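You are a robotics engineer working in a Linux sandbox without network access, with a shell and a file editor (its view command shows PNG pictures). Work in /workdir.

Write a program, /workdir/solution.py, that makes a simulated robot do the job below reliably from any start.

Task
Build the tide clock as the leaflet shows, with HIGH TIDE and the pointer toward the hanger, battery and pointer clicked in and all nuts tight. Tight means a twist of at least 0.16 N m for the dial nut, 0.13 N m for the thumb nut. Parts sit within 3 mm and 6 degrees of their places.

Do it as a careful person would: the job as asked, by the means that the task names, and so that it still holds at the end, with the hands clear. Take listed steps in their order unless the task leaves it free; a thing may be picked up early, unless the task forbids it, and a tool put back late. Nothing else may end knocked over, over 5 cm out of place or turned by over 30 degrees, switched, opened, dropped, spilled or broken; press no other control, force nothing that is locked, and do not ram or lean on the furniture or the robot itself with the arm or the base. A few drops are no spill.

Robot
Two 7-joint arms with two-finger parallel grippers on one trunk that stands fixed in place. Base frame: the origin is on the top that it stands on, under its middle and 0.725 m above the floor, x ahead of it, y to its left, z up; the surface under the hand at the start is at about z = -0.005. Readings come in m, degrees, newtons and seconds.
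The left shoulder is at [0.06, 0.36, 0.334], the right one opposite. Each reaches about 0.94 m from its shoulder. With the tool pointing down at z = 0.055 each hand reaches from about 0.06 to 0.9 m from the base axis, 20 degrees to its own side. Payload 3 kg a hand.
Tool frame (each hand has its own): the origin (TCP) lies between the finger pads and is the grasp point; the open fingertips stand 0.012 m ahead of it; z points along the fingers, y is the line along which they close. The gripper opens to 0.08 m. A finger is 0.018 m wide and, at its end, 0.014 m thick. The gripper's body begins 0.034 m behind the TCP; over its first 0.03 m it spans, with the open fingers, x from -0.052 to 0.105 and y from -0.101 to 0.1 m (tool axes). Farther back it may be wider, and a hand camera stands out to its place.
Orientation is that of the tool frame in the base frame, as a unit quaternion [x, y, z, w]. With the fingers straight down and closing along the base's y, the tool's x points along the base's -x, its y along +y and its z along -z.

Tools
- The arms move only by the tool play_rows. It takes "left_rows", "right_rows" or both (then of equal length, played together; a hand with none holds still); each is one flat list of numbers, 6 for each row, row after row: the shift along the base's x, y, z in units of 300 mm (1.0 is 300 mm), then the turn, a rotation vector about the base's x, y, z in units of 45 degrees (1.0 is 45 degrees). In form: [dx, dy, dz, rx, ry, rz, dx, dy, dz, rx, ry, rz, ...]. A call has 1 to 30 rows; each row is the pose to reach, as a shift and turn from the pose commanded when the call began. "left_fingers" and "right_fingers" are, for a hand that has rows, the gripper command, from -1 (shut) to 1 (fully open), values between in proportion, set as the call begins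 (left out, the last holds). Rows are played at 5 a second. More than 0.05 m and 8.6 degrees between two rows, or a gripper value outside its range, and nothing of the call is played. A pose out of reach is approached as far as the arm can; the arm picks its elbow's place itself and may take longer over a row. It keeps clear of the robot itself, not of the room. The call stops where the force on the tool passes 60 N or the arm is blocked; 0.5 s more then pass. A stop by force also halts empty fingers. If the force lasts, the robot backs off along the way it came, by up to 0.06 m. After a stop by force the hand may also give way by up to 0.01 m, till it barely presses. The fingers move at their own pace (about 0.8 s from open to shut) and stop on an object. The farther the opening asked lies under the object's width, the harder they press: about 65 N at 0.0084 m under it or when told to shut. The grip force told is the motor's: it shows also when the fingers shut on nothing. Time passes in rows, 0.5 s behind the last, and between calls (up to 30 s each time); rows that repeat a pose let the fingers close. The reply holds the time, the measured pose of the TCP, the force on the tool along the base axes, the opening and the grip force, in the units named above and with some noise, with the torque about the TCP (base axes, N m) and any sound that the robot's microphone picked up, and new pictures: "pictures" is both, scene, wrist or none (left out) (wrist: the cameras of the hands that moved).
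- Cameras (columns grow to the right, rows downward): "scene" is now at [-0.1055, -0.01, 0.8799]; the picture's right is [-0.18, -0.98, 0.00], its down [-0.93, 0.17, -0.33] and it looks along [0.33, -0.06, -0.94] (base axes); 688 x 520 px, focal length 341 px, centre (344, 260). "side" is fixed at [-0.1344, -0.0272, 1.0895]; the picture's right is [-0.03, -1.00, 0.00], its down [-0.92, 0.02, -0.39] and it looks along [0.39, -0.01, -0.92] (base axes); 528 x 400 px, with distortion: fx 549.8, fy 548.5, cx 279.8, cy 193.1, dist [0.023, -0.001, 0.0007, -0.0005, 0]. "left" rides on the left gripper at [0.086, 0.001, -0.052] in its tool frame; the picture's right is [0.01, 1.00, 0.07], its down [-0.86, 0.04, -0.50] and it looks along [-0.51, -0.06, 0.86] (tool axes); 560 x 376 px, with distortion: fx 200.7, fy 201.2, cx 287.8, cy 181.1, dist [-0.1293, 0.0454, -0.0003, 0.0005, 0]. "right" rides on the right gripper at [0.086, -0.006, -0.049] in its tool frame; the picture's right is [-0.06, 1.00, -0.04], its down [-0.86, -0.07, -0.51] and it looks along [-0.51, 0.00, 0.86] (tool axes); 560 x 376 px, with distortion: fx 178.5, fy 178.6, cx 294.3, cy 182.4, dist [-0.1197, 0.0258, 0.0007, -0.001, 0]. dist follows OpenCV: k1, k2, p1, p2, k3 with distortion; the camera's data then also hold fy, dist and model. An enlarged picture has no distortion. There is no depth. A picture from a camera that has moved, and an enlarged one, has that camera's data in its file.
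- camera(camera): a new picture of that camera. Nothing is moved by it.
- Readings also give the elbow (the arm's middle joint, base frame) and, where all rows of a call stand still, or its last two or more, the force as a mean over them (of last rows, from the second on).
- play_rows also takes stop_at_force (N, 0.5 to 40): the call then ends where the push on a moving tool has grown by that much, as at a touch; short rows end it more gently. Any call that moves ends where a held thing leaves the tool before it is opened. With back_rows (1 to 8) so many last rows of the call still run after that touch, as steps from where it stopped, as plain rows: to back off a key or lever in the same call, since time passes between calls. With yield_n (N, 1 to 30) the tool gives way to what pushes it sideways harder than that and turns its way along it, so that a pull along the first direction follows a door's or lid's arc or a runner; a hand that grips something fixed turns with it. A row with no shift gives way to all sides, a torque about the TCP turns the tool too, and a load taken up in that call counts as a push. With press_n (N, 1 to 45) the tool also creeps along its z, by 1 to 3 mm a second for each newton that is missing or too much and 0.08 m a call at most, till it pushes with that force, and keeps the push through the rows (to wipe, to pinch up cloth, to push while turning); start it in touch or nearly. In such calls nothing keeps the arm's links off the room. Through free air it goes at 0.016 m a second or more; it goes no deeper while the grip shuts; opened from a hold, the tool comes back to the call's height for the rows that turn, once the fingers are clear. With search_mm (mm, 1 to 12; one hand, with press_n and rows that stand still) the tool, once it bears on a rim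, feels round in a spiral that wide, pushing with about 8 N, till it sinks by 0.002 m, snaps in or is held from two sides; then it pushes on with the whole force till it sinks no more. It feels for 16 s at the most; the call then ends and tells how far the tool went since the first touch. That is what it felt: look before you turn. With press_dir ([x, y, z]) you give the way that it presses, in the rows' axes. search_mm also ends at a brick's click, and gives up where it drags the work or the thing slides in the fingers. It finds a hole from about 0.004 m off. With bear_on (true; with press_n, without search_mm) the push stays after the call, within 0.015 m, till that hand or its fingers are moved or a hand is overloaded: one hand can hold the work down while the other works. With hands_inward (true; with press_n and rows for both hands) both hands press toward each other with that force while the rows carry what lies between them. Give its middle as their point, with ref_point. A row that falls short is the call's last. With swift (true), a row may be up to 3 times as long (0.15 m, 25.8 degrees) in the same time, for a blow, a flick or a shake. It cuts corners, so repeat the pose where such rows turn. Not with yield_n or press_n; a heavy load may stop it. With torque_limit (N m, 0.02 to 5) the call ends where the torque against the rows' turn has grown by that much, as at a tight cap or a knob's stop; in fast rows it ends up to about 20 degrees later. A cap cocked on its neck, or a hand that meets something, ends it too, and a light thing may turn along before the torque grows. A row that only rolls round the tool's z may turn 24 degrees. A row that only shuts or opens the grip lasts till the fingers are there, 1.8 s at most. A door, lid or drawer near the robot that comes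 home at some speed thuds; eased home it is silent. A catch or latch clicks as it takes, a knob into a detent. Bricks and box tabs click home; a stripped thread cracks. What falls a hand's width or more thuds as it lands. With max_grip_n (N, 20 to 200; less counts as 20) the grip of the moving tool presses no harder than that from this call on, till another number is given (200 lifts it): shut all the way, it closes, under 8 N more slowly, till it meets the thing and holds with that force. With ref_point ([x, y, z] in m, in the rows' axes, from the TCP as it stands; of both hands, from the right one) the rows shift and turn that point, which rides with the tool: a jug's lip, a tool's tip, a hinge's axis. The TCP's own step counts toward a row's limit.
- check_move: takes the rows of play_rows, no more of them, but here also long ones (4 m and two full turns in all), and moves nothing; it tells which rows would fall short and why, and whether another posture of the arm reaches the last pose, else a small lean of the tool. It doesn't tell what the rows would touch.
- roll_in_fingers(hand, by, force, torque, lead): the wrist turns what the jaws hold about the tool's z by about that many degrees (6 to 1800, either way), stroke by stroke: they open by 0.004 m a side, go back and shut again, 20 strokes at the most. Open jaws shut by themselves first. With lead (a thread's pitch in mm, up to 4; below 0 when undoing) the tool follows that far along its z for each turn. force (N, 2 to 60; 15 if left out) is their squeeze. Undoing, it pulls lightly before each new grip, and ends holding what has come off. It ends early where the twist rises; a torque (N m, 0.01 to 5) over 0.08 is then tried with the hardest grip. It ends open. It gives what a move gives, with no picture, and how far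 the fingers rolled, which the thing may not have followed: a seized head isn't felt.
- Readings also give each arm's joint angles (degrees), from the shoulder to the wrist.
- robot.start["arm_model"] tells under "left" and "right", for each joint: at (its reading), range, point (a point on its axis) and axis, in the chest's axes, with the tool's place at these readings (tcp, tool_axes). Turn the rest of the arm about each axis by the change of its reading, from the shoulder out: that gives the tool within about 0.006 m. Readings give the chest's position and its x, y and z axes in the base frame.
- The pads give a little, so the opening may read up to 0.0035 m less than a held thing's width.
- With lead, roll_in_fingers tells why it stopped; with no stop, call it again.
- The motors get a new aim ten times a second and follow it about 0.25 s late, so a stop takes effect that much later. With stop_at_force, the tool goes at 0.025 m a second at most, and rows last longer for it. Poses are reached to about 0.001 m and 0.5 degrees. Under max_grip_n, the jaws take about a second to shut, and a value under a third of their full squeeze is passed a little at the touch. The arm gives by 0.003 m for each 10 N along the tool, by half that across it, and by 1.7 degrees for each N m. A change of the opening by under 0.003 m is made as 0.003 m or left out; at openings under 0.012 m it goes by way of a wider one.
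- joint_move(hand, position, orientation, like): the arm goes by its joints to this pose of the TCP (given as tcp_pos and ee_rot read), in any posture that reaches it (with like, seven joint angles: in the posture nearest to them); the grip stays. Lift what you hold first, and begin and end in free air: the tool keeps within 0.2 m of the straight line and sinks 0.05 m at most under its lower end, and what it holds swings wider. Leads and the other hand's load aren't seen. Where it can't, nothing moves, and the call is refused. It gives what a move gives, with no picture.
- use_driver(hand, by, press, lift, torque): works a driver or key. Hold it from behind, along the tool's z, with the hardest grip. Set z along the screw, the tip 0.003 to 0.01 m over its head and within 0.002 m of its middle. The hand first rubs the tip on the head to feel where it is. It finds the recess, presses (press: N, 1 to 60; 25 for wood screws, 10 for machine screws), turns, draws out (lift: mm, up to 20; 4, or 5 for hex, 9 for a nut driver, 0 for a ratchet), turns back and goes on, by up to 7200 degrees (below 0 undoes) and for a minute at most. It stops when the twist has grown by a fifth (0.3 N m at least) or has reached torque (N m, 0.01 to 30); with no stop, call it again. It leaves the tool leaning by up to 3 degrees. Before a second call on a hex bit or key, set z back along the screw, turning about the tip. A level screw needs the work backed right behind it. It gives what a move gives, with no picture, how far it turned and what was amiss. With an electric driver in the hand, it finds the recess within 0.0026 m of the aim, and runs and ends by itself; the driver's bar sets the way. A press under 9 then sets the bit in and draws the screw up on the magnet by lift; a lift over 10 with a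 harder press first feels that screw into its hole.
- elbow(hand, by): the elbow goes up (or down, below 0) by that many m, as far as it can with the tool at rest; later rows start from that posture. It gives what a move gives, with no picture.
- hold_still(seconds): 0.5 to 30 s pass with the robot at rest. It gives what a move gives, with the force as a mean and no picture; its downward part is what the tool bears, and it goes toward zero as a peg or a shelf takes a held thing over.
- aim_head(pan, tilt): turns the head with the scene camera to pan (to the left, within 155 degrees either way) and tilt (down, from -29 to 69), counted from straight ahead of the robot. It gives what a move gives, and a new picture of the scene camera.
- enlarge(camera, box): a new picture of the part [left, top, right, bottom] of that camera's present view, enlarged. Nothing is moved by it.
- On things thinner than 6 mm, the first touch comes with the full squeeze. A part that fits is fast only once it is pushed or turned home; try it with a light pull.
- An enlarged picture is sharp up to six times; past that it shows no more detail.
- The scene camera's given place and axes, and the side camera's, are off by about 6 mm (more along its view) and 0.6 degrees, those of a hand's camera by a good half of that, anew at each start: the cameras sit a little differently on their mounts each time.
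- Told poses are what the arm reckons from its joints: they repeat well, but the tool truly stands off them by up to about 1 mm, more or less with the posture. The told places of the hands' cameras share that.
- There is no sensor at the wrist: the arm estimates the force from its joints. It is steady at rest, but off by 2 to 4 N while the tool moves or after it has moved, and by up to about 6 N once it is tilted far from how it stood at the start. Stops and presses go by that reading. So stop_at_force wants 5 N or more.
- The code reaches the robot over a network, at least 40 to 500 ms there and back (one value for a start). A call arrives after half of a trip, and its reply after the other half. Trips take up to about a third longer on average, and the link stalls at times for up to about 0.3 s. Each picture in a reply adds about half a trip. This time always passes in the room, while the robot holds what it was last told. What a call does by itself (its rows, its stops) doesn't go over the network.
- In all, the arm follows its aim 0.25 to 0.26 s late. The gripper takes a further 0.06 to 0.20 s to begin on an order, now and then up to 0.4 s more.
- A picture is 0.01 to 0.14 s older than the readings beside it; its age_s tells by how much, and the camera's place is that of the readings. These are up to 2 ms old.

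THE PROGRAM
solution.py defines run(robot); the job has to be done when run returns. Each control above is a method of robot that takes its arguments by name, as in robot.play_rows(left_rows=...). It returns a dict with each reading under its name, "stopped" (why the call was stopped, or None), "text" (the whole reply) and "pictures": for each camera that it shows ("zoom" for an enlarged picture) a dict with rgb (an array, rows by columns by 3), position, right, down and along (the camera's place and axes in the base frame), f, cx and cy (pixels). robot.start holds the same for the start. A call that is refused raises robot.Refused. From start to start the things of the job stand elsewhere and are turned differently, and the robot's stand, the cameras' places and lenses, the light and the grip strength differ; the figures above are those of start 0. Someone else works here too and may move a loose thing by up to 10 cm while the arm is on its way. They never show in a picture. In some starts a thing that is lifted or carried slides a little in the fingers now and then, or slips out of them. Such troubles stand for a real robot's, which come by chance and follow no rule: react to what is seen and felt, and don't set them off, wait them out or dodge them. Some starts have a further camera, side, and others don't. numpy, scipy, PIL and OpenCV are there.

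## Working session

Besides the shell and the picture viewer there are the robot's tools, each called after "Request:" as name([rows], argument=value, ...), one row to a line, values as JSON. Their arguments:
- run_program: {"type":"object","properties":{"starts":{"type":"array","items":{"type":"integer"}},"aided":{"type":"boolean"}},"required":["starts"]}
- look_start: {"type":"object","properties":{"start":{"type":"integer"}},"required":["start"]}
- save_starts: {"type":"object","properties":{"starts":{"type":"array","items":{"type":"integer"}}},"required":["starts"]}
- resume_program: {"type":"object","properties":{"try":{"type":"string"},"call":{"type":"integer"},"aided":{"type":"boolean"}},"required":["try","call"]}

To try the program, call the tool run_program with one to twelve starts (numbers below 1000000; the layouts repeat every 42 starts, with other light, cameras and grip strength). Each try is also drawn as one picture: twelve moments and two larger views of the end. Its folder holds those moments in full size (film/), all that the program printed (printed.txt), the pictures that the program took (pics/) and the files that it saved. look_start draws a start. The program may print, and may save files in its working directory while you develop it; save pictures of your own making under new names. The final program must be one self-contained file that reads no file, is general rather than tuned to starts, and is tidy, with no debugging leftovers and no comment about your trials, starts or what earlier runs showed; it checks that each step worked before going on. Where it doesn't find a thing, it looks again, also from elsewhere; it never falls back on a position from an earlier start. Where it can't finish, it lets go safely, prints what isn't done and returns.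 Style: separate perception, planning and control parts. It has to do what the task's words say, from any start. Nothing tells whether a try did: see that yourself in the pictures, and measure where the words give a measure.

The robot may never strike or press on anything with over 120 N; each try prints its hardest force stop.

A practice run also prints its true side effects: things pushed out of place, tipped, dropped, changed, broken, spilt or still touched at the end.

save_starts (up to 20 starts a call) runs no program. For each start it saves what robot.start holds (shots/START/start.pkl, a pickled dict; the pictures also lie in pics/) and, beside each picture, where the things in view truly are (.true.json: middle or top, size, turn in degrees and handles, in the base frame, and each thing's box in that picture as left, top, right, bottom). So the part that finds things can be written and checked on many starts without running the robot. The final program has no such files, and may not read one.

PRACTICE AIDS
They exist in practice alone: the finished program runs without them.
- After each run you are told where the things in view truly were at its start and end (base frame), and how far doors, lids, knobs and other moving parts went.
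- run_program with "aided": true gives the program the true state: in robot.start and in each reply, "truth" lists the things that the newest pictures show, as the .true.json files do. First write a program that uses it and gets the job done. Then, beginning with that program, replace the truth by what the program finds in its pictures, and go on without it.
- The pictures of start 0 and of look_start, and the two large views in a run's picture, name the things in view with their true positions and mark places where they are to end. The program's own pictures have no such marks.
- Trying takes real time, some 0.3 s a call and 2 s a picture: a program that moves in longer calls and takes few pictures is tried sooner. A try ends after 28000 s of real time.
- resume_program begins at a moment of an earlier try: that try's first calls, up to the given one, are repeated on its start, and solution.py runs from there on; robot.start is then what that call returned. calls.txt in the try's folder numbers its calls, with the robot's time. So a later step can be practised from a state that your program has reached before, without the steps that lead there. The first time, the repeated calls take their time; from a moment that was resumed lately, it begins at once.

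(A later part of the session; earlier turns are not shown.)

```bash
cd /workdir; echo; cat runs/029_start2/exp.txt | cut -c1-170 | head -90
```

```text
back      dp [-0.5 -0.1  0.2] de [0.07 0.14 0.73] F [0.6, -1.3, -1.5] T [0.15, 0.04, 0.16] w28.1 case -38 rel 119 q7 -126.8
hold      dp [-0.3 -0.1  0.1] de [-0.04  0.11  0.25] F [0.8, -1.4, -1.3] T [0.19, 0.06, 0.16] w28.1 case -38 rel 119 q7 -126.4
hold      dp [-0.3 -0.1  0.1] de [-0.04  0.11  0.25] F [0.7, -1.4, -1.4] T [0.18, 0.05, 0.16] w28.1 case -38 rel 119 q7 -126.4
air.5     dp [-0.3 -0.1  0. ] de [0.07 0.14 0.14] F [0.6, -0.9, -1.3] T [0.12, 0.02, 0.15] w28.1 case -38 rel 119 q7 -125.9
air.5     dp [-0.3 -0.1  0. ] de [0.07 0.14 0.17] F [1.5, -0.6, -1.7] T [0.09, 0.12, 0.15] w28.1 case -38 rel 119 q7 -125.4
air.5     dp [-0.4 -0.1  0. ] de [0.08 0.14 0.05] F [1.4, -0.6, -1.4] T [0.09, 0.12, 0.17] w28.1 case -38 rel 119 q7 -125.0
air.5     dp [-0.4 -0.1 -0.1] de [0.08 0.14 0.08] F [2.0, -0.6, -1.0] T [0.1, 0.2, 0.16] w28.1 case -38 rel 119 q7 -124.5
shut      dp [-0.4 -0.2 -0.1] de [0.08 0.14 0.08] F [2.1, -0.3, -1.0] T [0.06, 0.18, 0.16] w18.1 case -38 rel 119 q7 -124.5
press40   dp [ 0.  -0.1 11.9] de [0.11 0.03 0.19] F [-3.0, -10.8, 36.3] T [0.02, 0.36, 0.15] w18.1 case -38 rel 119 q7 -124.5
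step      dp [ 0.1  0.1 11.8] de [ 0.06 -0.34  0.23] F [-3.4, -9.9, 37.8] T [-0.01, 0.11, 0.25] w18.1 case -38 rel 103 q7 -110.6
step      dp [ 0.4  0.4 11.7] de [ 0.13 -0.34  0.47] F [-5.3, -10.3, 37.6] T [-0.13, -0.06, 0.28] w18.1 case -38 rel 89 q7 -97.4
step      dp [ 0.3  0.5 11.5] de [-0.03 -0.34  0.45] F [-5.2, -11.5, 37.6] T [0.09, 0.15, 0.2] w18.1 case -38 rel 74 q7 -84.0
step      dp [ 0.4  0.6 11.4] de [ 0.03 -0.36  0.6 ] F [-4.3, -7.5, 31.0] T [0.09, -0.06, 0.31] w18.1 case -38 rel 59 q7 -71.0
step      dp [ 0.5  0.7 11.4] de [-0.12 -0.32  0.76] F [-4.2, -7.6, 31.7] T [0.04, 0.23, 0.33] w18.1 case -38 rel 44 q7 -58.1
step      dp [ 0.3  0.8 11.3] de [ 0.09 -0.31  0.56] F [-3.1, -8.0, 32.2] T [-0.05, 0.24, 0.41] w18.1 case -38 rel 29 q7 -44.7
step      dp [ 0.4  0.9 11.3] de [ 0.12 -0.23  0.7 ] F [-2.1, -8.0, 32.8] T [0.23, 0.1, 0.35] w18.1 case -39 rel 15 q7 -31.9
step      dp [ 0.3  1.3 11.3] de [ 0.18 -0.48  0.78] F [-3.7, -6.1, 32.7] T [0.12, 0.36, 0.25] w18.1 case -45 rel 6 q7 -18.7
step      dp [ 0.3  2.2 11.2] de [ 0.44 -0.53  0.61] F [-2.9, -4.7, 29.6] T [0.19, 0.23, 0.22] w18.1 case -59 rel 5 q7 -5.6
step      dp [ 0.3  2.9 11. ] de [ 0.44 -0.27  0.84] F [-5.0, -2.5, 28.2] T [0.32, 0.29, 0.24] w18.1 case -72 rel 3 q7 6.5
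step      dp [ 0.5  3.6 11. ] de [ 0.45 -0.43  0.7 ] F [-2.0, 0.9, 25.8] T [-0.08, 0.09, 0.06] w18.1 case -86 rel 2 q7 19.6
hold      dp [ 0.5  3.7 11. ] de [ 0.45 -0.43  0.44] F [-3.7, 0.2, 26.8] T [0.07, 0.06, 0.06] w18.1 case -86 rel 2 q7 20.0
hold      dp [ 0.6  3.6 11. ] de [ 0.29 -0.37  0.29] F [-3.1, 0.4, 25.9] T [-0.02, 0.05, 0.1] w18.1 case -86 rel 2 q7 20.0
ease      dp [ 0.1  0.2 -0.1] de [-0.11 -0.3   0.03] F [2.7, 0.2, 0.3] T [0.17, -0.03, 0.0] w18.1 case -87 rel 2 q7 20.0
open      dp [-0.1 -0.3 -0.2] de [-0.11 -0.3   0.18] F [0.4, -1.3, 0.5] T [0.19, 0.03, 0.06] w28.1 case -87 rel 3 q7 19.9
hold      dp [ 0.  -0.3 -0.2] de [-0.11 -0.3   0.18] F [0.3, -1.3, 0.5] T [0.18, 0.03, 0.05] w28.1 case -87 rel 3 q7 19.9
shut      dp [ 0.  -0.3 -0.2] de [-0.06 -0.15  0.18] F [0.9, -1.7, 0.6] T [0.16, 0.01, 0.09] w18.1 case -87 rel 3 q7 19.8
press     dp [ 0.  -0.2 12. ] de [-0.07 -0.41  0.29] F [-7.2, -11.0, 33.4] T [0.0, 0.15, 0.26] w18.1 case -87 rel 3 q7 19.9
hold      dp [ 0.1 -0.1 11.9] de [-0.02 -0.51  0.29] F [-7.5, -10.6, 35.2] T [0.13, 0.22, 0.06] w18.1 case -87 rel 3 q7 20.1
micro     dp [ 0.2  0.  11.9] de [-0.01 -0.26  0.43] F [-8.1, -12.0, 35.2] T [0.18, 0.04, 0.15] w18.1 case -87 rel 2 q7 20.0
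micro     dp [ 0.3  0.  11.9] de [ 0.14 -0.31  0.67] F [-6.3, -9.5, 31.6] T [0.02, 0.12, 0.12] w18.1 case -87 rel 2 q7 20.2
micro     dp [ 0.3  0.1 11.8] de [ 0.03 -0.36  0.51] F [-4.6, -11.5, 32.5] T [0.08, 0.05, 0.24] w18.1 case -87 rel 1 q7 21.2
micro     dp [ 0.4  0.2 11.8] de [ 0.14 -0.32  0.54] F [-5.1, -10.9, 32.0] T [0.11, 0.02, 0.16] w18.1 case -87 rel 1 q7 21.2
micro     dp [ 0.4  0.2 11.7] de [ 0.18 -0.42  0.27] F [-4.6, -11.4, 34.2] T [0.1, 0.16, 0.23] w18.1 case -87 rel 0 q7 22.0
hold      dp [ 0.6  0.4 11.7] de [-0.01 -0.26  0.27] F [-5.4, -9.6, 33.8] T [0.25, 0.05, 0.14] w18.1 case -86 rel -1 q7 21.9
unmicro   dp [ 0.6  0.4 11.6] de [ 0.23 -0.53  0.29] F [-5.3, -8.4, 34.7] T [0.15, 0.18, 0.07] w18.1 case -86 rel -1 q7 21.7
unmicro   dp [ 0.6  0.6 11.7] de [ 0.14 -0.31  0.3 ] F [-5.6, -8.1, 34.2] T [0.29, 0.1, 0.12] w18.1 case -86 rel 0 q7 21.0
unmicro   dp [ 0.6  0.7 11.7] de [ 0.14 -0.31 -0.1 ] F [-6.3, -9.4, 35.7] T [0.31, 0.11, 0.22] w18.1 case -86 rel 0 q7 20.9
unmicro   dp [ 0.6  0.7 11.6] de [ 0.29 -0.37  0.02] F [-3.5, -6.9, 31.1] T [0.03, 0.05, 0.11] w18.1 case -86 rel 0 q7 20.6
unmicro   dp [ 0.7  0.8 11.6] de [ 0.14 -0.31  0.03] F [-6.5, -8.9, 35.3] T [0.24, 0.03, 0.14] w18.1 case -86 rel 1 q7 19.9
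ease      dp [0.2 0.5 0. ] de [ 0.05 -0.1   0.03] F [1.7, 1.1, 1.1] T [0.23, -0.09, 0.09] w18.1 case -87 rel 2 q7 19.8
open      dp [-0.8 -0.7  0. ] de [ 0.05 -0.1   0.03] F [0.1, -1.3, 1.1] T [0.27, 0.01, 0.11] w28.1 case -87 rel 2 q7 19.8
shut      dp [-0.8 -0.7  0. ] de [-0.06 -0.15  0.14] F [0.4, -1.2, 1.1] T [0.28, 0.06, 0.13] w18.1 case -87 rel 2 q7 19.8
press50   dp [-0.3 -0.4 14.9] de [ 0.14 -0.31  0.14] F [-9.2, -13.1, 42.6] T [0.16, 0.13, 0.17] w18.1 case -87 rel 2 q7 20.0
step      dp [ 0.2  0.  14.1] de [-0.04 -0.25  0.81] F [-7.8, -14.2, 40.7] T [0.37, 0.1, 0.32] w18.1 case -87 rel -10 q7 32.3
step      dp [ 0.5  0.5 13.9] de [ 0.04 -0.23  1.04] F [-7.7, -11.3, 39.3] T [0.04, 0.22, 0.54] w18.3 case -88 rel -23 q7 44.4
hold      dp [ 0.4  0.7 14. ] de [ 0.15 -0.21  0.81] F [-6.5, -9.7, 35.8] T [0.02, 0.27, 0.33] w18.1 case -88 rel -24 q7 44.6
hold      dp [ 0.6  0.9 13.9] de [ 0.15 -0.21  0.7 ] F [-5.1, -7.9, 33.5] T [-0.02, 0.23, 0.32] w18.1 case -88 rel -24 q7 44.7
ease      dp [-0.1  0.4  0. ] de [ 0.13 -0.09  0.45] F [1.2, 0.9, 0.0] T [0.16, -0.01, 0.16] w18.1 case -89 rel -24 q7 44.8
open      dp [ 0.1 -0.7  0.1] de [-0.34 -0.06  0.45] F [0.5, -0.6, 0.3] T [0.05, 0.03, 0.15] w28.2 case -89 rel -24 q7 45.1
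hold      dp [ 0.2 -0.7  0.1] de [-0.34 -0.06  0.45] F [0.5, -0.8, 0.2] T [0.07, 0.03, 0.15] w28.2 case -89 rel -24 q7 45.1
shut      dp [-0.1  0.5 -0.2] de [-0.34 -0.06  0.45] F [1.4, -1.9, 0.9] T [0.02, 0.02, 0.2] w18.1 case -89 rel -24 q7 45.1
press     dp [-0.1  0.5 14.9] de [-0.08 -0.24  0.45] F [-8.7, -13.4, 41.8] T [0.02, 0.25, 0.39] w18.1 case -89 rel -24 q7 45.2
hold      dp [ 0.1  0.7 14.7] de [-0.06 -0.36  0.45] F [-8.0, -13.1, 41.3] T [0.06, 0.12, 0.25] w18.1 case -89 rel -24 q7 45.3
micro     dp [ 0.2  0.7 14.7] de [ 0.15 -0.21  0.73] F [-6.2, -10.7, 40.1] T [0.07, 0.03, 0.27] w18.1 case -89 rel -25 q7 45.1
micro     dp [ 0.2  0.8 14.6] de [ 0.07 -0.45  0.64] F [-5.0, -11.5, 38.7] T [0.1, 0.12, 0.42] w18.1 case -89 rel -25 q7 46.1
micro     dp [ 0.3  0.8 14.5] de [ 0.28 -0.3   0.56] F [-5.5, -11.0, 38.6] T [0.05, 0.1, 0.43] w18.1 case -89 rel -26 q7 46.2
micro     dp [ 0.3  0.9 14.5] de [ 0.05 -0.34  0.61] F [-5.6, -11.7, 37.7] T [0.11, -0.09, 0.43] w18.1 case -89 rel -26 q7 46.7
micro     dp [ 0.5  0.9 14.7] de [ 0.16 -0.32  0.75] F [-6.2, -12.4, 39.8] T [0.17, -0.01, 0.35] w18.1 case -89 rel -27 q7 46.9
hold      dp [ 0.6  1.1 14.6] de [ 0.03 -0.23  0.75] F [-6.0, -12.0, 39.8] T [0.19, 0.08, 0.37] w18.1 case -89 rel -27 q7 46.9
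unmicro   dp [ 0.6  1.1 14.6] de [ 0.03 -0.23  0.25] F [-5.5, -11.5, 39.4] T [0.15, 0.01, 0.28] w18.1 case -89 rel -27 q7 46.9
unmicro   dp [ 0.7  1.2 14.5] de [ 0.18 -0.44  0.22] F [-5.8, -12.5, 37.9] T [0.22, -0.1, 0.33] w18.1 case -89 rel -27 q7 46.8
unmicro   dp [ 0.7  1.3 14.4] de [ 0.05 -0.34  0.3 ] F [-5.2, -10.9, 35.3] T [0.09, -0.06, 0.22] w18.1 case -89 rel -26 q7 46.3
unmicro   dp [ 0.8  1.3 14.3] de [ 0.26 -0.19  0.26] F [-5.9, -10.2, 37.3] T [0.11, -0.07, 0.18] w18.1 case -89 rel -26 q7 45.5
unmicro   dp [ 0.9  1.3 14.3] de [ 0.25 -0.08 -0.11] F [-6.1, -9.8, 36.6] T [0.14, -0.07, 0.23] w18.1 case -89 rel -26 q7 45.3
ease      dp [ 0.   0.  -0.3] de [ 0.13 -0.09 -0.11] F [1.0, 0.5, 0.7] T [0.36, -0.16, 0.23] w18.1 case -89 rel -26 q7 45.2
open      dp [-0.3 -0.5 -0.8] de [-0.13  0.09  0.34] F [0.5, -1.2, 0.0] T [0.19, -0.06, 0.34] w28.1 case -89 rel -26 q7 44.9
shut      dp [-0.2 -0.5  0.3] de [-0.13  0.09  0.34] F [1.1, -2.3, 0.8] T [0.11, -0.08, 0.28] w18.1 case -89 rel -26 q7 44.8
press25   dp [-0.1 -0.5  7.5] de [-0.13  0.09  0.45] F [-3.4, -6.9, 19.1] T [0.11, 0.05, 0.26] w18.1 case -89 rel -26 q7 44.8
step      dp [0.3 1.3 7.4] de [ 0.01 -0.23  0.82] F [-0.7, -2.3, 20.0] T [-0.13, 0.33, 0.28] w18.1 case -103 rel -26 q7 57.4
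hold      dp [0.4 1.3 7.4] de [ 0.01 -0.23  0.59] F [-1.7, -2.4, 21.3] T [-0.04, 0.28, 0.21] w18.1 case -103 rel -26 q7 57.5
hold      dp [0.4 1.3 7.4] de [ 0.01 -0.23  0.59] F [-1.3, -3.6, 21.5] T [-0.18, 0.21, 0.25] w18.1 case -103 rel -26 q7 57.6
ease      dp [-0.3  0.  -0.1] de [ 0.01 -0.23  0.36] F [2.7, 1.4, 1.1] T [-0.04, 0.11, 0.19] w18.1 case -103 rel -27 q7 57.7
open      dp [-0.3 -0.1 -0.1] de [ 0.01 -0.23  0.36] F [2.0, -0.6, 0.5] T [0.02, 0.1, 0.17] w28.1 case -103 rel -26 q7 57.7
hold      dp [-0.3 -0.1 -0.1] de [ 0.01 -0.23  0.36] F [1.9, -0.8, 0.5] T [0.03, 0.1, 0.17] w28.1 case -103 rel -26 q7 57.7
shut      dp [-0.3 -0.1 -0.1] de [ 0.01 -0.23  0.36] F [1.7, -0.8, 1.5] T [-0.15, 0.11, 0.25] w18.1 case -103 rel -26 q7 57.6
press     dp [-0.3 -0.1  7.5] de [ 0.01 -0.23  0.47] F [-4.5, -8.1, 25.6] T [-0.03, 0.27, 0.22] w18.1 case -103 rel -26 q7 59.0
hold      dp [-0.2  0.   7.5] de [ 0.01 -0.23  0.59] F [-3.0, -6.8, 22.2] T [-0.12, 0.23, 0.26] w18.1 case -103 rel -26 q7 58.9
micro     dp [-0.2  0.   7.5] de [ 0.01 -0.23  0.51] F [-3.2, -7.1, 23.2] T [-0.05, 0.25, 0.45] w18.1 case -103 rel -27 q7 59.4
micro     dp [-0.1  0.1  7.5] de [ 0.01 -0.23  0.67] F [-3.4, -6.8, 22.7] T [0.06, 0.22, 0.28] w18.1 case -103 rel -27 q7 59.7
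micro     dp [-0.1  0.1  7.5] de [ 0.   -0.23  0.59] F [-2.9, -7.2, 22.5] T [-0.06, 0.26, 0.32] w18.1 case -103 rel -28 q7 60.2
micro     dp [-0.1  0.2  7.5] de [ 0.   -0.11  0.64] F [-2.8, -7.1, 22.3] T [-0.04, 0.33, 0.26] w18.1 case -103 rel -28 q7 60.5
micro     dp [-0.1  0.2  7.4] de [ 0.   -0.11  0.56] F [-3.1, -7.9, 23.4] T [-0.05, 0.36, 0.41] w18.1 case -103 rel -29 q7 60.9
hold      dp [0.  0.3 7.4] de [ 0.   -0.23  0.22] F [-2.8, -8.0, 22.2] T [-0.09, 0.21, 0.21] w18.1 case -103 rel -29 q7 61.3
unmicro   dp [0.  0.3 7.4] de [-0.11 -0.23  0.18] F [-2.3, -6.8, 21.0] T [-0.12, 0.22, 0.06] w18.1 case -103 rel -29 q7 61.0
unmicro   dp [0.1 0.4 7.4] de [-0.11 -0.23  0.25] F [-3.8, -8.2, 23.4] T [-0.01, 0.2, 0.13] w18.1 case -103 rel -28 q7 60.7
unmicro   dp [0.1 0.4 7.4] de [-0.11 -0.12  0.21] F [-3.8, -7.6, 21.4] T [-0.06, 0.06, 0.12] w18.1 case -103 rel -28 q7 60.0
unmicro   dp [0.1 0.4 7.4] de [ 0.   -0.11  0.05] F [-3.0, -6.8, 21.9] T [-0.09, 0.35, 0.11] w18.1 case -103 rel -28 q7 59.6
unmicro   dp [0.2 0.5 7.4] de [-0.11 -0.23  0.13] F [-2.9, -6.8, 20.6] T [-0.07, 0.3, 0.06] w18.1 case -103 rel -27 q7 59.3
ease      dp [-0.2  0.1  0. ] de [-0.11 -0.23  0.13] F [3.2, 0.0, -1.0] T [0.03, 0.14, 0.11] w18.1 case -103 rel -27 q7 59.2
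open      dp [-0.2  0.  -0.1] de [-0.11 -0.12  0.13] F [2.3, -1.2, -0.9] T [0.06, 0.16, 0.15] w28.1 case -103 rel -27 q7 59.2
```

```bash
cd /workdir && W=190 ./lg 028_start2 175 300 all | grep -v "enlarge\|check" | cut -c1-190
```

```text
176  226   . play_ r 10 [420.2 -108.8 91.2] F [1.8 -1.5 -0.4] Tz 0.14 w3.3 
177  226   track_clock case [388.7 -57.1 -7.5] yaw-133.5 d [-0.1 0.4 0.1] sc0.77 n182 ERR[-0.5 -0.3 0.5] y0.5
178  226   line_up dial [388.2 -57.5 74.3] yaw-135.3 tilt0.4 d [-0.5 0.3 0.2] sc0.74 n166 ERR[-0.8 0.5 0.3] y-0.3
178  226   line_up dial [388.2 -57.4 74.3] yaw-135.3 tilt0.4 d [0.0 -0.3 0.2] sc0.74 n166 ERR[-0.8 0.6 0.3] y-0.3
178  226   line_up movement [389.3 -57.4 -1.7] yaw-133.3 d [-0.1 -0.5 0.0] sc0.55 n36 ERR[0.4 0.3 0.3] y0.7
178  226 >> lower_into  dial real294
179  228   . play_ r 2 [423.1 -108.1 65.6] F [0.7 -2.1 -0.2] Tz 0.1 w3.3 
180  234   . play_ r 30 [423.5 -107.6 41.2] F [1.0 -2.6 0.6] Tz 0.21 w3.3 stopped in row 28 (right hand): FORCE
181  234   . play_ r 1 [423.1 -107.4 41.2] F [0.4 -3.1 3.7] Tz 0.22 w3.3 
181  234   landed at 32.94 off [0.1 0.4 0.9]
182  235   . play_ r 1 [423.2 -107.7 41.2] F [0.6 -2.0 3.8] Tz 0.21 w3.3 
183  237   . play_ r 1 [423.2 -107.7 41.1] F [1.6 -1.7 0.3] Tz 0.21 w6.7 
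184  238   . play_ r 3 [422.3 -108.1 102.6] F [0.0 -1.1 -0.6] Tz 0.12 w6.7 
185  238   track_clock case [389.3 -57.2 -7.3] yaw-133.5 d [-0.2 -0.1 0.2] sc0.80 n358 ERR[0.1 -0.5 0.7] y0.5
186  238   inspect case [389.3 -57.2 -7.3] yaw-133.5 d [-0.2 -0.1 0.2] sc0.80 n358 ERR[0.1 -0.5 0.7] y0.5
186  238   inspect dial [389.5 -57.5 24.0] yaw-133.4 d [0.1 0.0 0.0] sc0.76 n178 ERR[-0.5 0.5 -0.0] y-0.4
186  238 >> fit_part dial nut real312
186  238 >> choose dial nut dial nut real312
188  241   . play_ r 12 [399.4 -360.2 529.9] F [0.1 -3.3 0.7] Tz 0.05 w6.7 
189  242   . joint r 0 [399.6 -360.0 529.8] F [0.4 -3.4 0.7] Tz 0.04 w6.7 
189  242 >> calibrate  real315
189  242 >> study  case    real315
191  245   . play_ l 11 [462.4 57.3 277.5] F [0.2 -1.1 0.5] Tz -0.01 w0.0 
192  246   . play_ l 4 [419.8 -73.9 185.5] F [1.5 -0.5 -0.4] Tz 0.1 w0.0 
193  246   find_again True case [385.4 -55.6 -7.7] yaw-133.6 sc0.69 ERR[-3.8 1.2 0.3] y0.4
193  246 >> study  case    real321
195  251   . play_ l 12 [385.9 -82.3 111.8] F [-0.5 -0.4 0.2] Tz 0.11 w0.0 
196  251   find_again True case [389.2 -55.2 -7.7] yaw-133.3 sc0.58 ERR[-0.1 1.6 0.3] y0.7
196  251 >> study  case    real326
198  256   . play_ l 13 [373.1 -48.7 199.6] F [0.4 -0.4 -0.2] Tz 0.01 w0.0 
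199  256   find_again True case [391.3 -58.8 -7.7] yaw-133.5 sc0.73 ERR[2.1 -2.1 0.3] y0.5
199  256 >> study  case    real332
201  260   . play_ l 8 [394.2 -42.4 111.8] F [0.4 -1.5 0.1] Tz 0.11 w0.0 
202  260   find_again True case [388.5 -60.5 -7.7] yaw-134.0 sc0.69 ERR[-0.7 -3.7 0.3] y0.0
203  264   . elbow l 0 [394.6 -42.3 111.8] F [0.8 0.2 -0.4] Tz -0.08 w0.0 left hand out of reach, approached as far as the arm can: row 1
205  268   . play_ l 19 [389.8 -130.0 83.1] F [0.1 -0.5 0.8] Tz 0.09 w0.0 
206  269   . play_ l 1 [390.0 -129.8 83.1] F [0.0 -0.5 0.8] Tz 0.09 w0.0 
207  271   . play_ l 2 [390.3 -129.6 55.6] F [0.7 -0.8 -1.1] Tz 0.02 w0.0 
208  274   . play_ l 25 [390.8 -129.9 36.1] F [1.0 -1.2 0.7] Tz 0.05 w0.0 stopped in row 15 (left hand): FORCE
209  275   . play_ l 1 [390.8 -129.9 36.0] F [-0.4 0.7 5.5] Tz 0.06 w0.0 
210  276   . play_ l 2 [390.2 -129.1 82.1] F [1.8 -0.4 0.3] Tz 0.04 w0.0 
211  276   calib left [-3.0 0.8 -0.2] [-0.41  0.29 -0.39] size0.9793 level-8.7 ['0.82', '0.82', '0.75', '0.77', '0.79', '0.81', '0.81', '0.72'] ERR[-1.0 -0.7 -0.3] y0.9
212  276 >> study  dial nut   real356
214  281   . play_ l 21 [270.5 -275.6 82.0] F [1.5 -2.3 0.4] Tz 0.0 w26.0 
215  281   find_again True dial nut [308.4 -361.2 -8.7] yaw0.0 sc0.91 ERR[-0.6 0.8 -0.7]
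216  281   move left clock [0.  0.  2.5] 315 pitch 0.0 cost0.82
216  281 >> take  dial nut  real361
218  283   . play_ l 4 [308.7 -361.0 82.0] F [0.1 -0.9 1.1] Tz 0.12 w26.0 
219  286   . play_ l 3 [308.5 -361.3 21.5] F [0.9 -1.4 0.8] Tz 0.03 w26.0 
220  286   triangulate dial nut [307.9 -361.7 -8.6] yaw0.0 d [-0.5 -0.5 0.1] sc0.60 n178 ERR[-1.1 0.3 -0.6]
220  286   triangulate dial nut [307.9 -361.7 -8.6] yaw0.0 d [0.0 0.0 0.0] sc0.84 n90 ERR[-1.1 0.3 -0.6]
221  287   . play_ l 1 [307.5 -362.4 21.8] F [0.4 -2.0 0.1] Tz 0.04 w26.0 
222  289   . play_ l 7 [307.8 -362.1 5.6] F [0.7 0.1 1.5] Tz 0.02 w26.0 
223  290   . play_ l 1 [307.8 -362.2 5.8] F [0.7 0.0 1.9] Tz 0.02 w16.1 
224  292   . play_ l 4 [307.6 -362.1 84.0] F [0.1 -1.1 -0.5] Tz -0.05 w16.1 
224  292 >> bring_over  dial nut real371
226  294   . play_ l 8 [388.5 -57.8 88.8] F [0.9 -1.7 -0.3] Tz 0.06 w16.1 
227  294   track_clock case [388.2 -57.1 -8.2] yaw-133.2 d [0.0 -0.4 0.1] sc0.75 n331 ERR[-1.0 -0.4 -0.2] y0.8
228  294   line_up dial nut [388.2 -57.7 74.4] yaw16.8 tilt0.2 d [-0.1 0.0 -0.0] sc0.93 n62 ERR[-0.8 0.3 -0.6]
228  294   line_up dial nut [387.8 -57.4 74.1] yaw16.8 tilt0.5 d [-0.5 0.3 -0.3] sc0.93 n63 ERR[-1.2 0.6 -0.9]
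228  294   line_up movement [388.6 -57.4 -2.3] yaw-133.0 d [-0.1 0.1 0.0] sc0.82 n45 ERR[-0.2 0.4 -0.3] y1.0
228  294 >> lower_into  dial nut real376
229  296   . play_ l 2 [388.8 -57.9 62.7] F [1.2 -0.3 -0.1] Tz 0.09 w16.1 
230  300   . play_ l 22 [389.1 -57.9 46.1] F [0.3 -0.5 0.9] Tz -0.02 w16.1 stopped in row 21 (left hand): FORCE
231  301   . play_ l 1 [389.2 -58.0 46.1] F [-0.4 0.7 5.5] Tz -0.02 w16.1 
231  301   landed at 40.71 off [0.3 -0.5 5.6]
231  301 >> screw_down  dial nut real386
232  302   . play_ l 1 [389.2 -57.9 46.1] F [0.2 -0.5 0.9] Tz -0.02 w16.1 
233  305   . play_ l 13 [389.3 -58.2 46.4] F [1.8 0.0 -1.2] Tz -0.03 w16.1 
234  309   . play_ l 16 [388.7 -57.5 45.6] F [1.4 -3.1 0.4] Tz 0.04 w16.1 
235  309   gauge_nut case [388.0 -56.2 -8.2] yaw-133.2 d [-0.2 0.9 0.0] sc0.58 n55 ERR[-2.1 1.3 -0.2] y102.8
235  309   gauge_nut dial nut [388.4 -56.5 30.1] yaw-133.2 d [0.0 0.0 -0.7] sc0.81 n58 ERR[-0.6 0.5 -0.9]
235  309   gauge_nut dial nut [388.4 -56.5 32.2] yaw-133.2 d [0.0 0.0 0.3] sc0.14 n61 ERR[-0.6 0.5 1.2]
235  309   gauge_nut dial nut [388.4 -56.5 30.1] yaw-133.2 d [0.0 0.0 0.3] sc0.81 n58 ERR[-0.6 0.5 -0.9]
235  309   = gauge_nut 4.03
236  313   . play_ l 14 [388.4 -56.5 44.5] F [0.8 -0.9 -1.5] Tz -0.02 w26.1 
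237  317   . play_ l 15 [388.3 -57.1 43.7] F [0.4 0.3 -1.1] Tz -0.03 w16.3 
238  317   gauge_nut case [388.2 -55.9 -8.2] yaw-133.2 d [0.3 0.2 0.0] sc0.53 n53 ERR[-1.8 1.6 -0.2] y102.8
238  317   gauge_nut dial nut [388.6 -56.2 29.3] yaw-133.2 d [0.0 0.0 -0.1] sc0.79 n59 ERR[-0.4 0.8 -1.7]
238  317   gauge_nut dial nut [388.6 -56.2 29.3] yaw-133.2 d [0.0 0.0 -1.1] sc0.79 n59 ERR[-0.4 0.8 -1.7]
238  317   gauge_nut dial nut [388.6 -56.2 29.3] yaw-133.2 d [0.0 0.0 0.9] sc0.79 n59 ERR[-0.4 0.8 -1.7]
238  317   = gauge_nut 3.19
239  320   . play_ l 14 [388.9 -56.3 44.0] F [1.4 -0.5 0.0] Tz 0.14 w26.2 
240  324   . play_ l 15 [388.4 -56.5 42.9] F [1.6 -2.4 -0.8] Tz 0.14 w16.3 
241  324   gauge_nut case [388.1 -55.5 -8.2] yaw-133.2 d [-0.1 0.4 0.0] sc0.56 n53 ERR[-0.9 2.0 -0.2] y102.8
241  324   gauge_nut dial nut [388.5 -55.8 28.5] yaw-133.2 d [0.0 0.0 -0.1] sc0.78 n58 ERR[-0.5 1.2 -1.5]
241  324   gauge_nut dial nut [388.5 -55.8 28.5] yaw-133.2 d [0.0 0.0 -1.1] sc0.78 n58 ERR[-0.5 1.2 -1.5]
241  324   gauge_nut dial nut [388.5 -55.8 28.5] yaw-133.2 d [0.0 0.0 0.9] sc0.78 n58 ERR[-0.5 1.2 -1.5]
241  324   = gauge_nut 2.36
242  328   . play_ l 14 [388.7 -56.3 42.8] F [0.9 -0.4 1.1] Tz 0.12 w26.2 
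243  332   . play_ l 15 [388.5 -56.4 42.1] F [0.7 -1.7 1.0] Tz 0.07 w16.3 
244  332   gauge_nut case [388.0 -55.4 -8.2] yaw-133.2 d [-0.1 0.1 0.0] sc0.55 n43 ERR[-1.0 2.1 -0.2] y102.8
244  332   gauge_nut dial nut [388.4 -55.7 28.0] yaw-133.2 d [0.0 0.0 0.3] sc0.83 n59 ERR[-0.6 1.3 -1.0]
244  332   gauge_nut dial nut [388.4 -55.7 28.0] yaw-133.2 d [0.0 0.0 -0.7] sc0.83 n59 ERR[-0.6 1.3 -1.0]
244  332   gauge_nut dial nut [388.4 -55.7 26.9] yaw-133.2 d [0.0 0.0 0.1] sc0.19 n59 ERR[-0.6 1.3 -2.1]
244  332   = gauge_nut 1.92
245  335   . play_ l 14 [388.2 -55.9 42.3] F [0.0 -0.6 0.2] Tz -0.04 w26.2 
246  339   . play_ l 15 [388.4 -56.0 41.6] F [-0.4 -0.1 1.0] Tz 0.11 w16.3 
247  339   gauge_nut case [388.3 -55.0 -8.2] yaw-133.2 d [0.3 0.5 0.0] sc0.56 n43 ERR[-0.8 1.5 -0.2] y102.8
247  339   gauge_nut dial nut [388.7 -55.2 27.3] yaw-133.2 d [0.0 0.0 -0.0] sc0.82 n59 ERR[-0.3 0.8 -1.7]
247  339   gauge_nut dial nut [388.7 -55.2 27.3] yaw-133.2 d [0.0 0.0 -1.0] sc0.82 n59 ERR[-0.3 0.8 -1.7]
247  339   gauge_nut dial nut [388.7 -55.2 27.3] yaw-133.2 d [0.0 0.0 1.0] sc0.82 n59 ERR[-0.3 0.8 -1.7]
247  339   = gauge_nut 1.17
248  343   . play_ l 14 [388.6 -55.7 41.5] F [0.6 -1.5 0.8] Tz 0.19 w26.2 
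249  347   . play_ l 15 [388.3 -55.3 40.6] F [0.7 -1.4 1.2] Tz 0.04 w16.3 
250  347   gauge_nut case [388.5 -55.2 -8.2] yaw-133.2 d [0.2 -0.3 0.0] sc0.64 n41 ERR[-0.8 0.6 -0.2] y103.8
250  347   gauge_nut dial nut [388.9 -55.5 27.4] yaw-133.2 d [0.0 0.0 0.8] sc0.84 n57 ERR[-0.1 -0.5 -0.6]
250  347   gauge_nut dial nut [388.9 -55.5 27.4] yaw-133.2 d [0.0 0.0 -0.2] sc0.84 n57 ERR[-0.1 -0.5 -0.6]
250  347   gauge_nut dial nut [388.9 -55.5 26.1] yaw-133.2 d [0.0 0.0 0.5] sc0.21 n57 ERR[-0.1 -0.5 -1.9]
250  347   = gauge_nut 1.24
251  351   . play_ l 14 [389.2 -55.9 42.1] F [1.2 -0.8 0.7] Tz 0.06 w26.2 
252  355   . play_ l 15 [388.9 -56.0 41.8] F [0.8 -0.9 0.3] Tz -0.03 w16.1 
253  355   gauge_nut case [388.9 -55.3 -8.2] yaw-133.2 d [0.4 -0.1 0.0] sc0.65 n41 ERR[-0.6 0.8 -0.2] y104.8
253  355   gauge_nut dial nut [389.3 -55.6 26.5] yaw-133.2 d [0.0 0.0 -0.0] sc0.76 n60 ERR[-0.7 0.4 -1.5]
253  355   gauge_nut dial nut [389.3 -55.6 27.9] yaw-133.2 d [0.0 0.0 0.3] sc0.22 n58 ERR[-0.7 0.4 -0.1]
253  355   gauge_nut dial nut [389.3 -55.6 26.5] yaw-133.2 d [0.0 0.0 0.9] sc0.76 n60 ERR[-0.7 0.4 -1.5]
253  355   = gauge_nut 0.42
254  358   . play_ l 14 [389.7 -56.0 41.1] F [1.1 -0.3 0.1] Tz 0.04 w26.1 
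254  358 >> tighten  dial nut  real490
255  359   . play_ l 1 [389.8 -56.0 41.2] F [0.6 -0.4 0.1] Tz 0.07 w16.1 
256  361   . play_ l 5 [390.0 -56.3 41.2] F [-7.0 8.1 24.7] Tz 0.06 w16.1 
257  362   . play_ l 1 [389.9 -56.7 41.2] F [-0.6 2.3 20.4] Tz 0.23 w15.9 
258  362   watch_turning case [388.7 -56.0 -7.9] yaw-132.8 d [-0.2 -0.6 0.3] sc0.45 n221 ERR[-0.8 0.1 0.1] y105.2
258  362   watch_turning case [388.8 -55.9 -7.9] yaw-146.0 d [-0.2 -0.7 0.3] sc0.57 n222 ERR[-0.7 0.2 0.1] y92.0
258  362   = watch_turning 12.73
259  363   . play_ l 1 [389.4 -55.8 41.4] F [2.9 -2.0 0.8] Tz -0.02 w15.9 
260  364   . play_ l 1 [389.3 -55.8 41.2] F [-0.1 -0.3 -0.1] Tz 0.1 w26.0 
260  364   = tighten True
261  364   . play_ l 1 [389.4 -55.9 41.4] F [-0.1 -0.3 -0.2] Tz 0.1 w26.0 
262  365   . play_ l 1 [389.4 -55.8 41.4] F [-0.1 -0.3 -0.2] Tz 0.1 w20.8 
263  366   . play_ l 3 [389.4 -55.8 101.4] F [1.4 -2.2 0.4] Tz 0.01 w20.8 
264  366   track_clock case [388.7 -55.2 -7.5] yaw-147.9 d [-0.1 0.7 0.3] sc0.29 n381 ERR[-1.0 1.2 0.5] y91.1
264  366 >> study  case  real504
266  368   . play_ l 3 [409.3 -84.5 184.5] F [0.5 -1.0 -1.5] Tz -0.12 w20.8 
267  368   find_again True case [388.9 -55.5 -8.7] yaw121.7 sc0.74 ERR[-0.8 0.9 -0.7] y0.7
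268  368   inspect case [388.7 -55.2 -7.5] yaw-147.9 d [-0.1 0.7 0.3] sc0.29 n381 ERR[-1.0 1.2 0.5] y91.1
268  368   inspect case [388.9 -55.5 -8.7] yaw121.7 d [0.4 0.0 0.0] sc0.72 n439 ERR[-0.8 0.9 -0.7] y0.7
268  368   inspect dial nut [388.3 -55.9 25.6] yaw121.7 d [-0.2 -0.1 0.0] sc0.68 n87 ERR[-0.7 0.1 -1.4]
268  368 >> fit_part pointer real507
268  368 >> choose pointer pointer real507
269  368 >> study  pointer   real507
271  371   . play_ l 7 [289.7 -248.1 85.6] F [0.3 -1.0 0.6] Tz 0.07 w20.8 
272  371   find_again True pointer [242.2 -174.1 -8.7] yaw-138.9 sc0.85 ERR[-1.9 0.3 -0.7] y0.1
273  371   move left clock [0.  0.  2.8] 270 pitch 0.0 cost0.13
273  371 >> take  pointer  real510
275  372   . play_ l 3 [242.5 -174.4 82.3] F [2.2 0.0 0.0] Tz -0.02 w20.8 
276  375   . play_ l 3 [242.4 -174.8 21.7] F [-0.4 0.3 0.2] Tz 0.02 w20.8 
277  375   triangulate pointer [242.7 -173.9 -8.7] yaw-139.7 d [0.5 0.3 -0.1] sc0.57 n261 ERR[-1.4 0.6 -0.7] y-0.7
277  375   triangulate pointer [242.0 -174.4 -4.2] yaw-138.9 d [0.4 -0.2 -1.4] sc0.45 n262 ERR[-2.1 0.1 3.8] y0.1
277  375   triangulate pointer [242.8 -173.8 -8.7] yaw-139.7 d [0.1 0.1 0.0] sc0.75 n117 ERR[-1.3 0.6 -0.7] y-0.7
278  376   . play_ l 1 [242.3 -173.6 21.9] F [0.6 -0.3 0.2] Tz 0.04 w20.8 
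279  378   . play_ l 7 [242.5 -174.3 6.4] F [0.7 -0.1 0.7] Tz 0.11 w20.8 
280  379   . play_ l 1 [242.5 -174.3 6.4] F [0.8 -0.1 0.8] Tz 0.11 w11.1 
281  380   . play_ l 4 [242.5 -173.7 85.1] F [0.7 -1.6 -0.3] Tz 0.02 w11.1 
281  380 >> bring_over  pointer real521
283  384   . play_ l 14 [387.9 -56.1 89.3] F [-0.2 -0.3 0.5] Tz 0.06 w11.1 
284  384   track_clock case [388.8 -55.0 -8.0] yaw122.4 d [-0.0 0.5 0.6] sc0.68 n345 ERR[-0.8 1.4 -0.0] y1.4
285  384   line_up pointer [387.8 -55.6 74.5] yaw123.6 tilt0.1 d [-0.3 0.3 0.4] sc0.77 n85 ERR[-0.2 0.3 -0.5] y0.6
285  384   line_up pointer [388.7 -55.0 75.2] yaw123.7 tilt0.3 d [0.7 1.0 1.0] sc0.80 n85 ERR[0.8 0.9 0.2] y0.7
285  384   line_up movement [388.4 -55.5 -2.1] yaw122.6 d [-0.1 -0.3 0.0] sc0.65 n28 ERR[-0.3 0.5 -0.1] y1.6
285  384 >> lower_into  pointer real529
286  386   . play_ l 2 [388.5 -56.4 63.5] F [0.9 -1.4 0.3] Tz 0.23 w11.1 
287  389   . play_ l 14 [388.6 -55.7 51.4] F [0.7 1.0 2.8] Tz -0.02 w11.1 heard: snap
288  390   . play_ l 1 [388.6 -55.7 51.4] F [0.7 0.9 2.9] Tz -0.02 w11.1 
288  390   landed at 45.62 off [0.1 0.4 -0.2]
288  390 >> push_home   real540
288  390   = push_home True
289  390   . play_ l 1 [388.6 -55.6 51.4] F [1.2 0.0 0.6] Tz -0.02 w11.1 
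290  392   . play_ l 1 [388.6 -55.6 51.3] F [0.9 0.3 0.1] Tz -0.04 w16.1 
291  393   . play_ l 3 [388.0 -56.1 102.2] F [0.3 1.4 -2.0] Tz 0.01 w16.1 
292  393   track_clock case [388.4 -55.0 -7.9] yaw122.5 d [-0.4 -0.1 0.1] sc0.75 n454 ERR[-1.2 1.4 0.1] y1.5
293  393   inspect case [388.4 -55.0 -7.9] yaw122.5 d [-0.4 -0.1 0.1] sc0.75 n454 ERR[-1.2 1.4 0.1] y1.5
293  393   inspect pointer [388.3 -55.3 37.0] yaw122.5 d [-0.2 -0.2 0.0] sc0.85 n126 ERR[-0.8 0.9 -0.0] y0.5
293  393 >> fit_part ring real545
293  393 >> choose ring ring real545
294  393 >> study  ring   real546
296  398   . play_ l 21 [467.5 -269.0 100.8] F [0.4 -0.1 0.1] Tz -0.05 w32.1 
297  399   . play_ l 2 [473.1 -289.6 99.6] F [0.6 -1.9 1.0] Tz -0.04 w32.1 
298  399   find_again True ring [430.1 -289.5 -8.7] yaw32.8 sc0.90 ERR[-0.9 -0.5 -0.7] y-0.2
299  399   move left clock [17.5 65.2  6. ] 165 pitch 0.0 cost0.69
299  399 >> take  ring  real552
```

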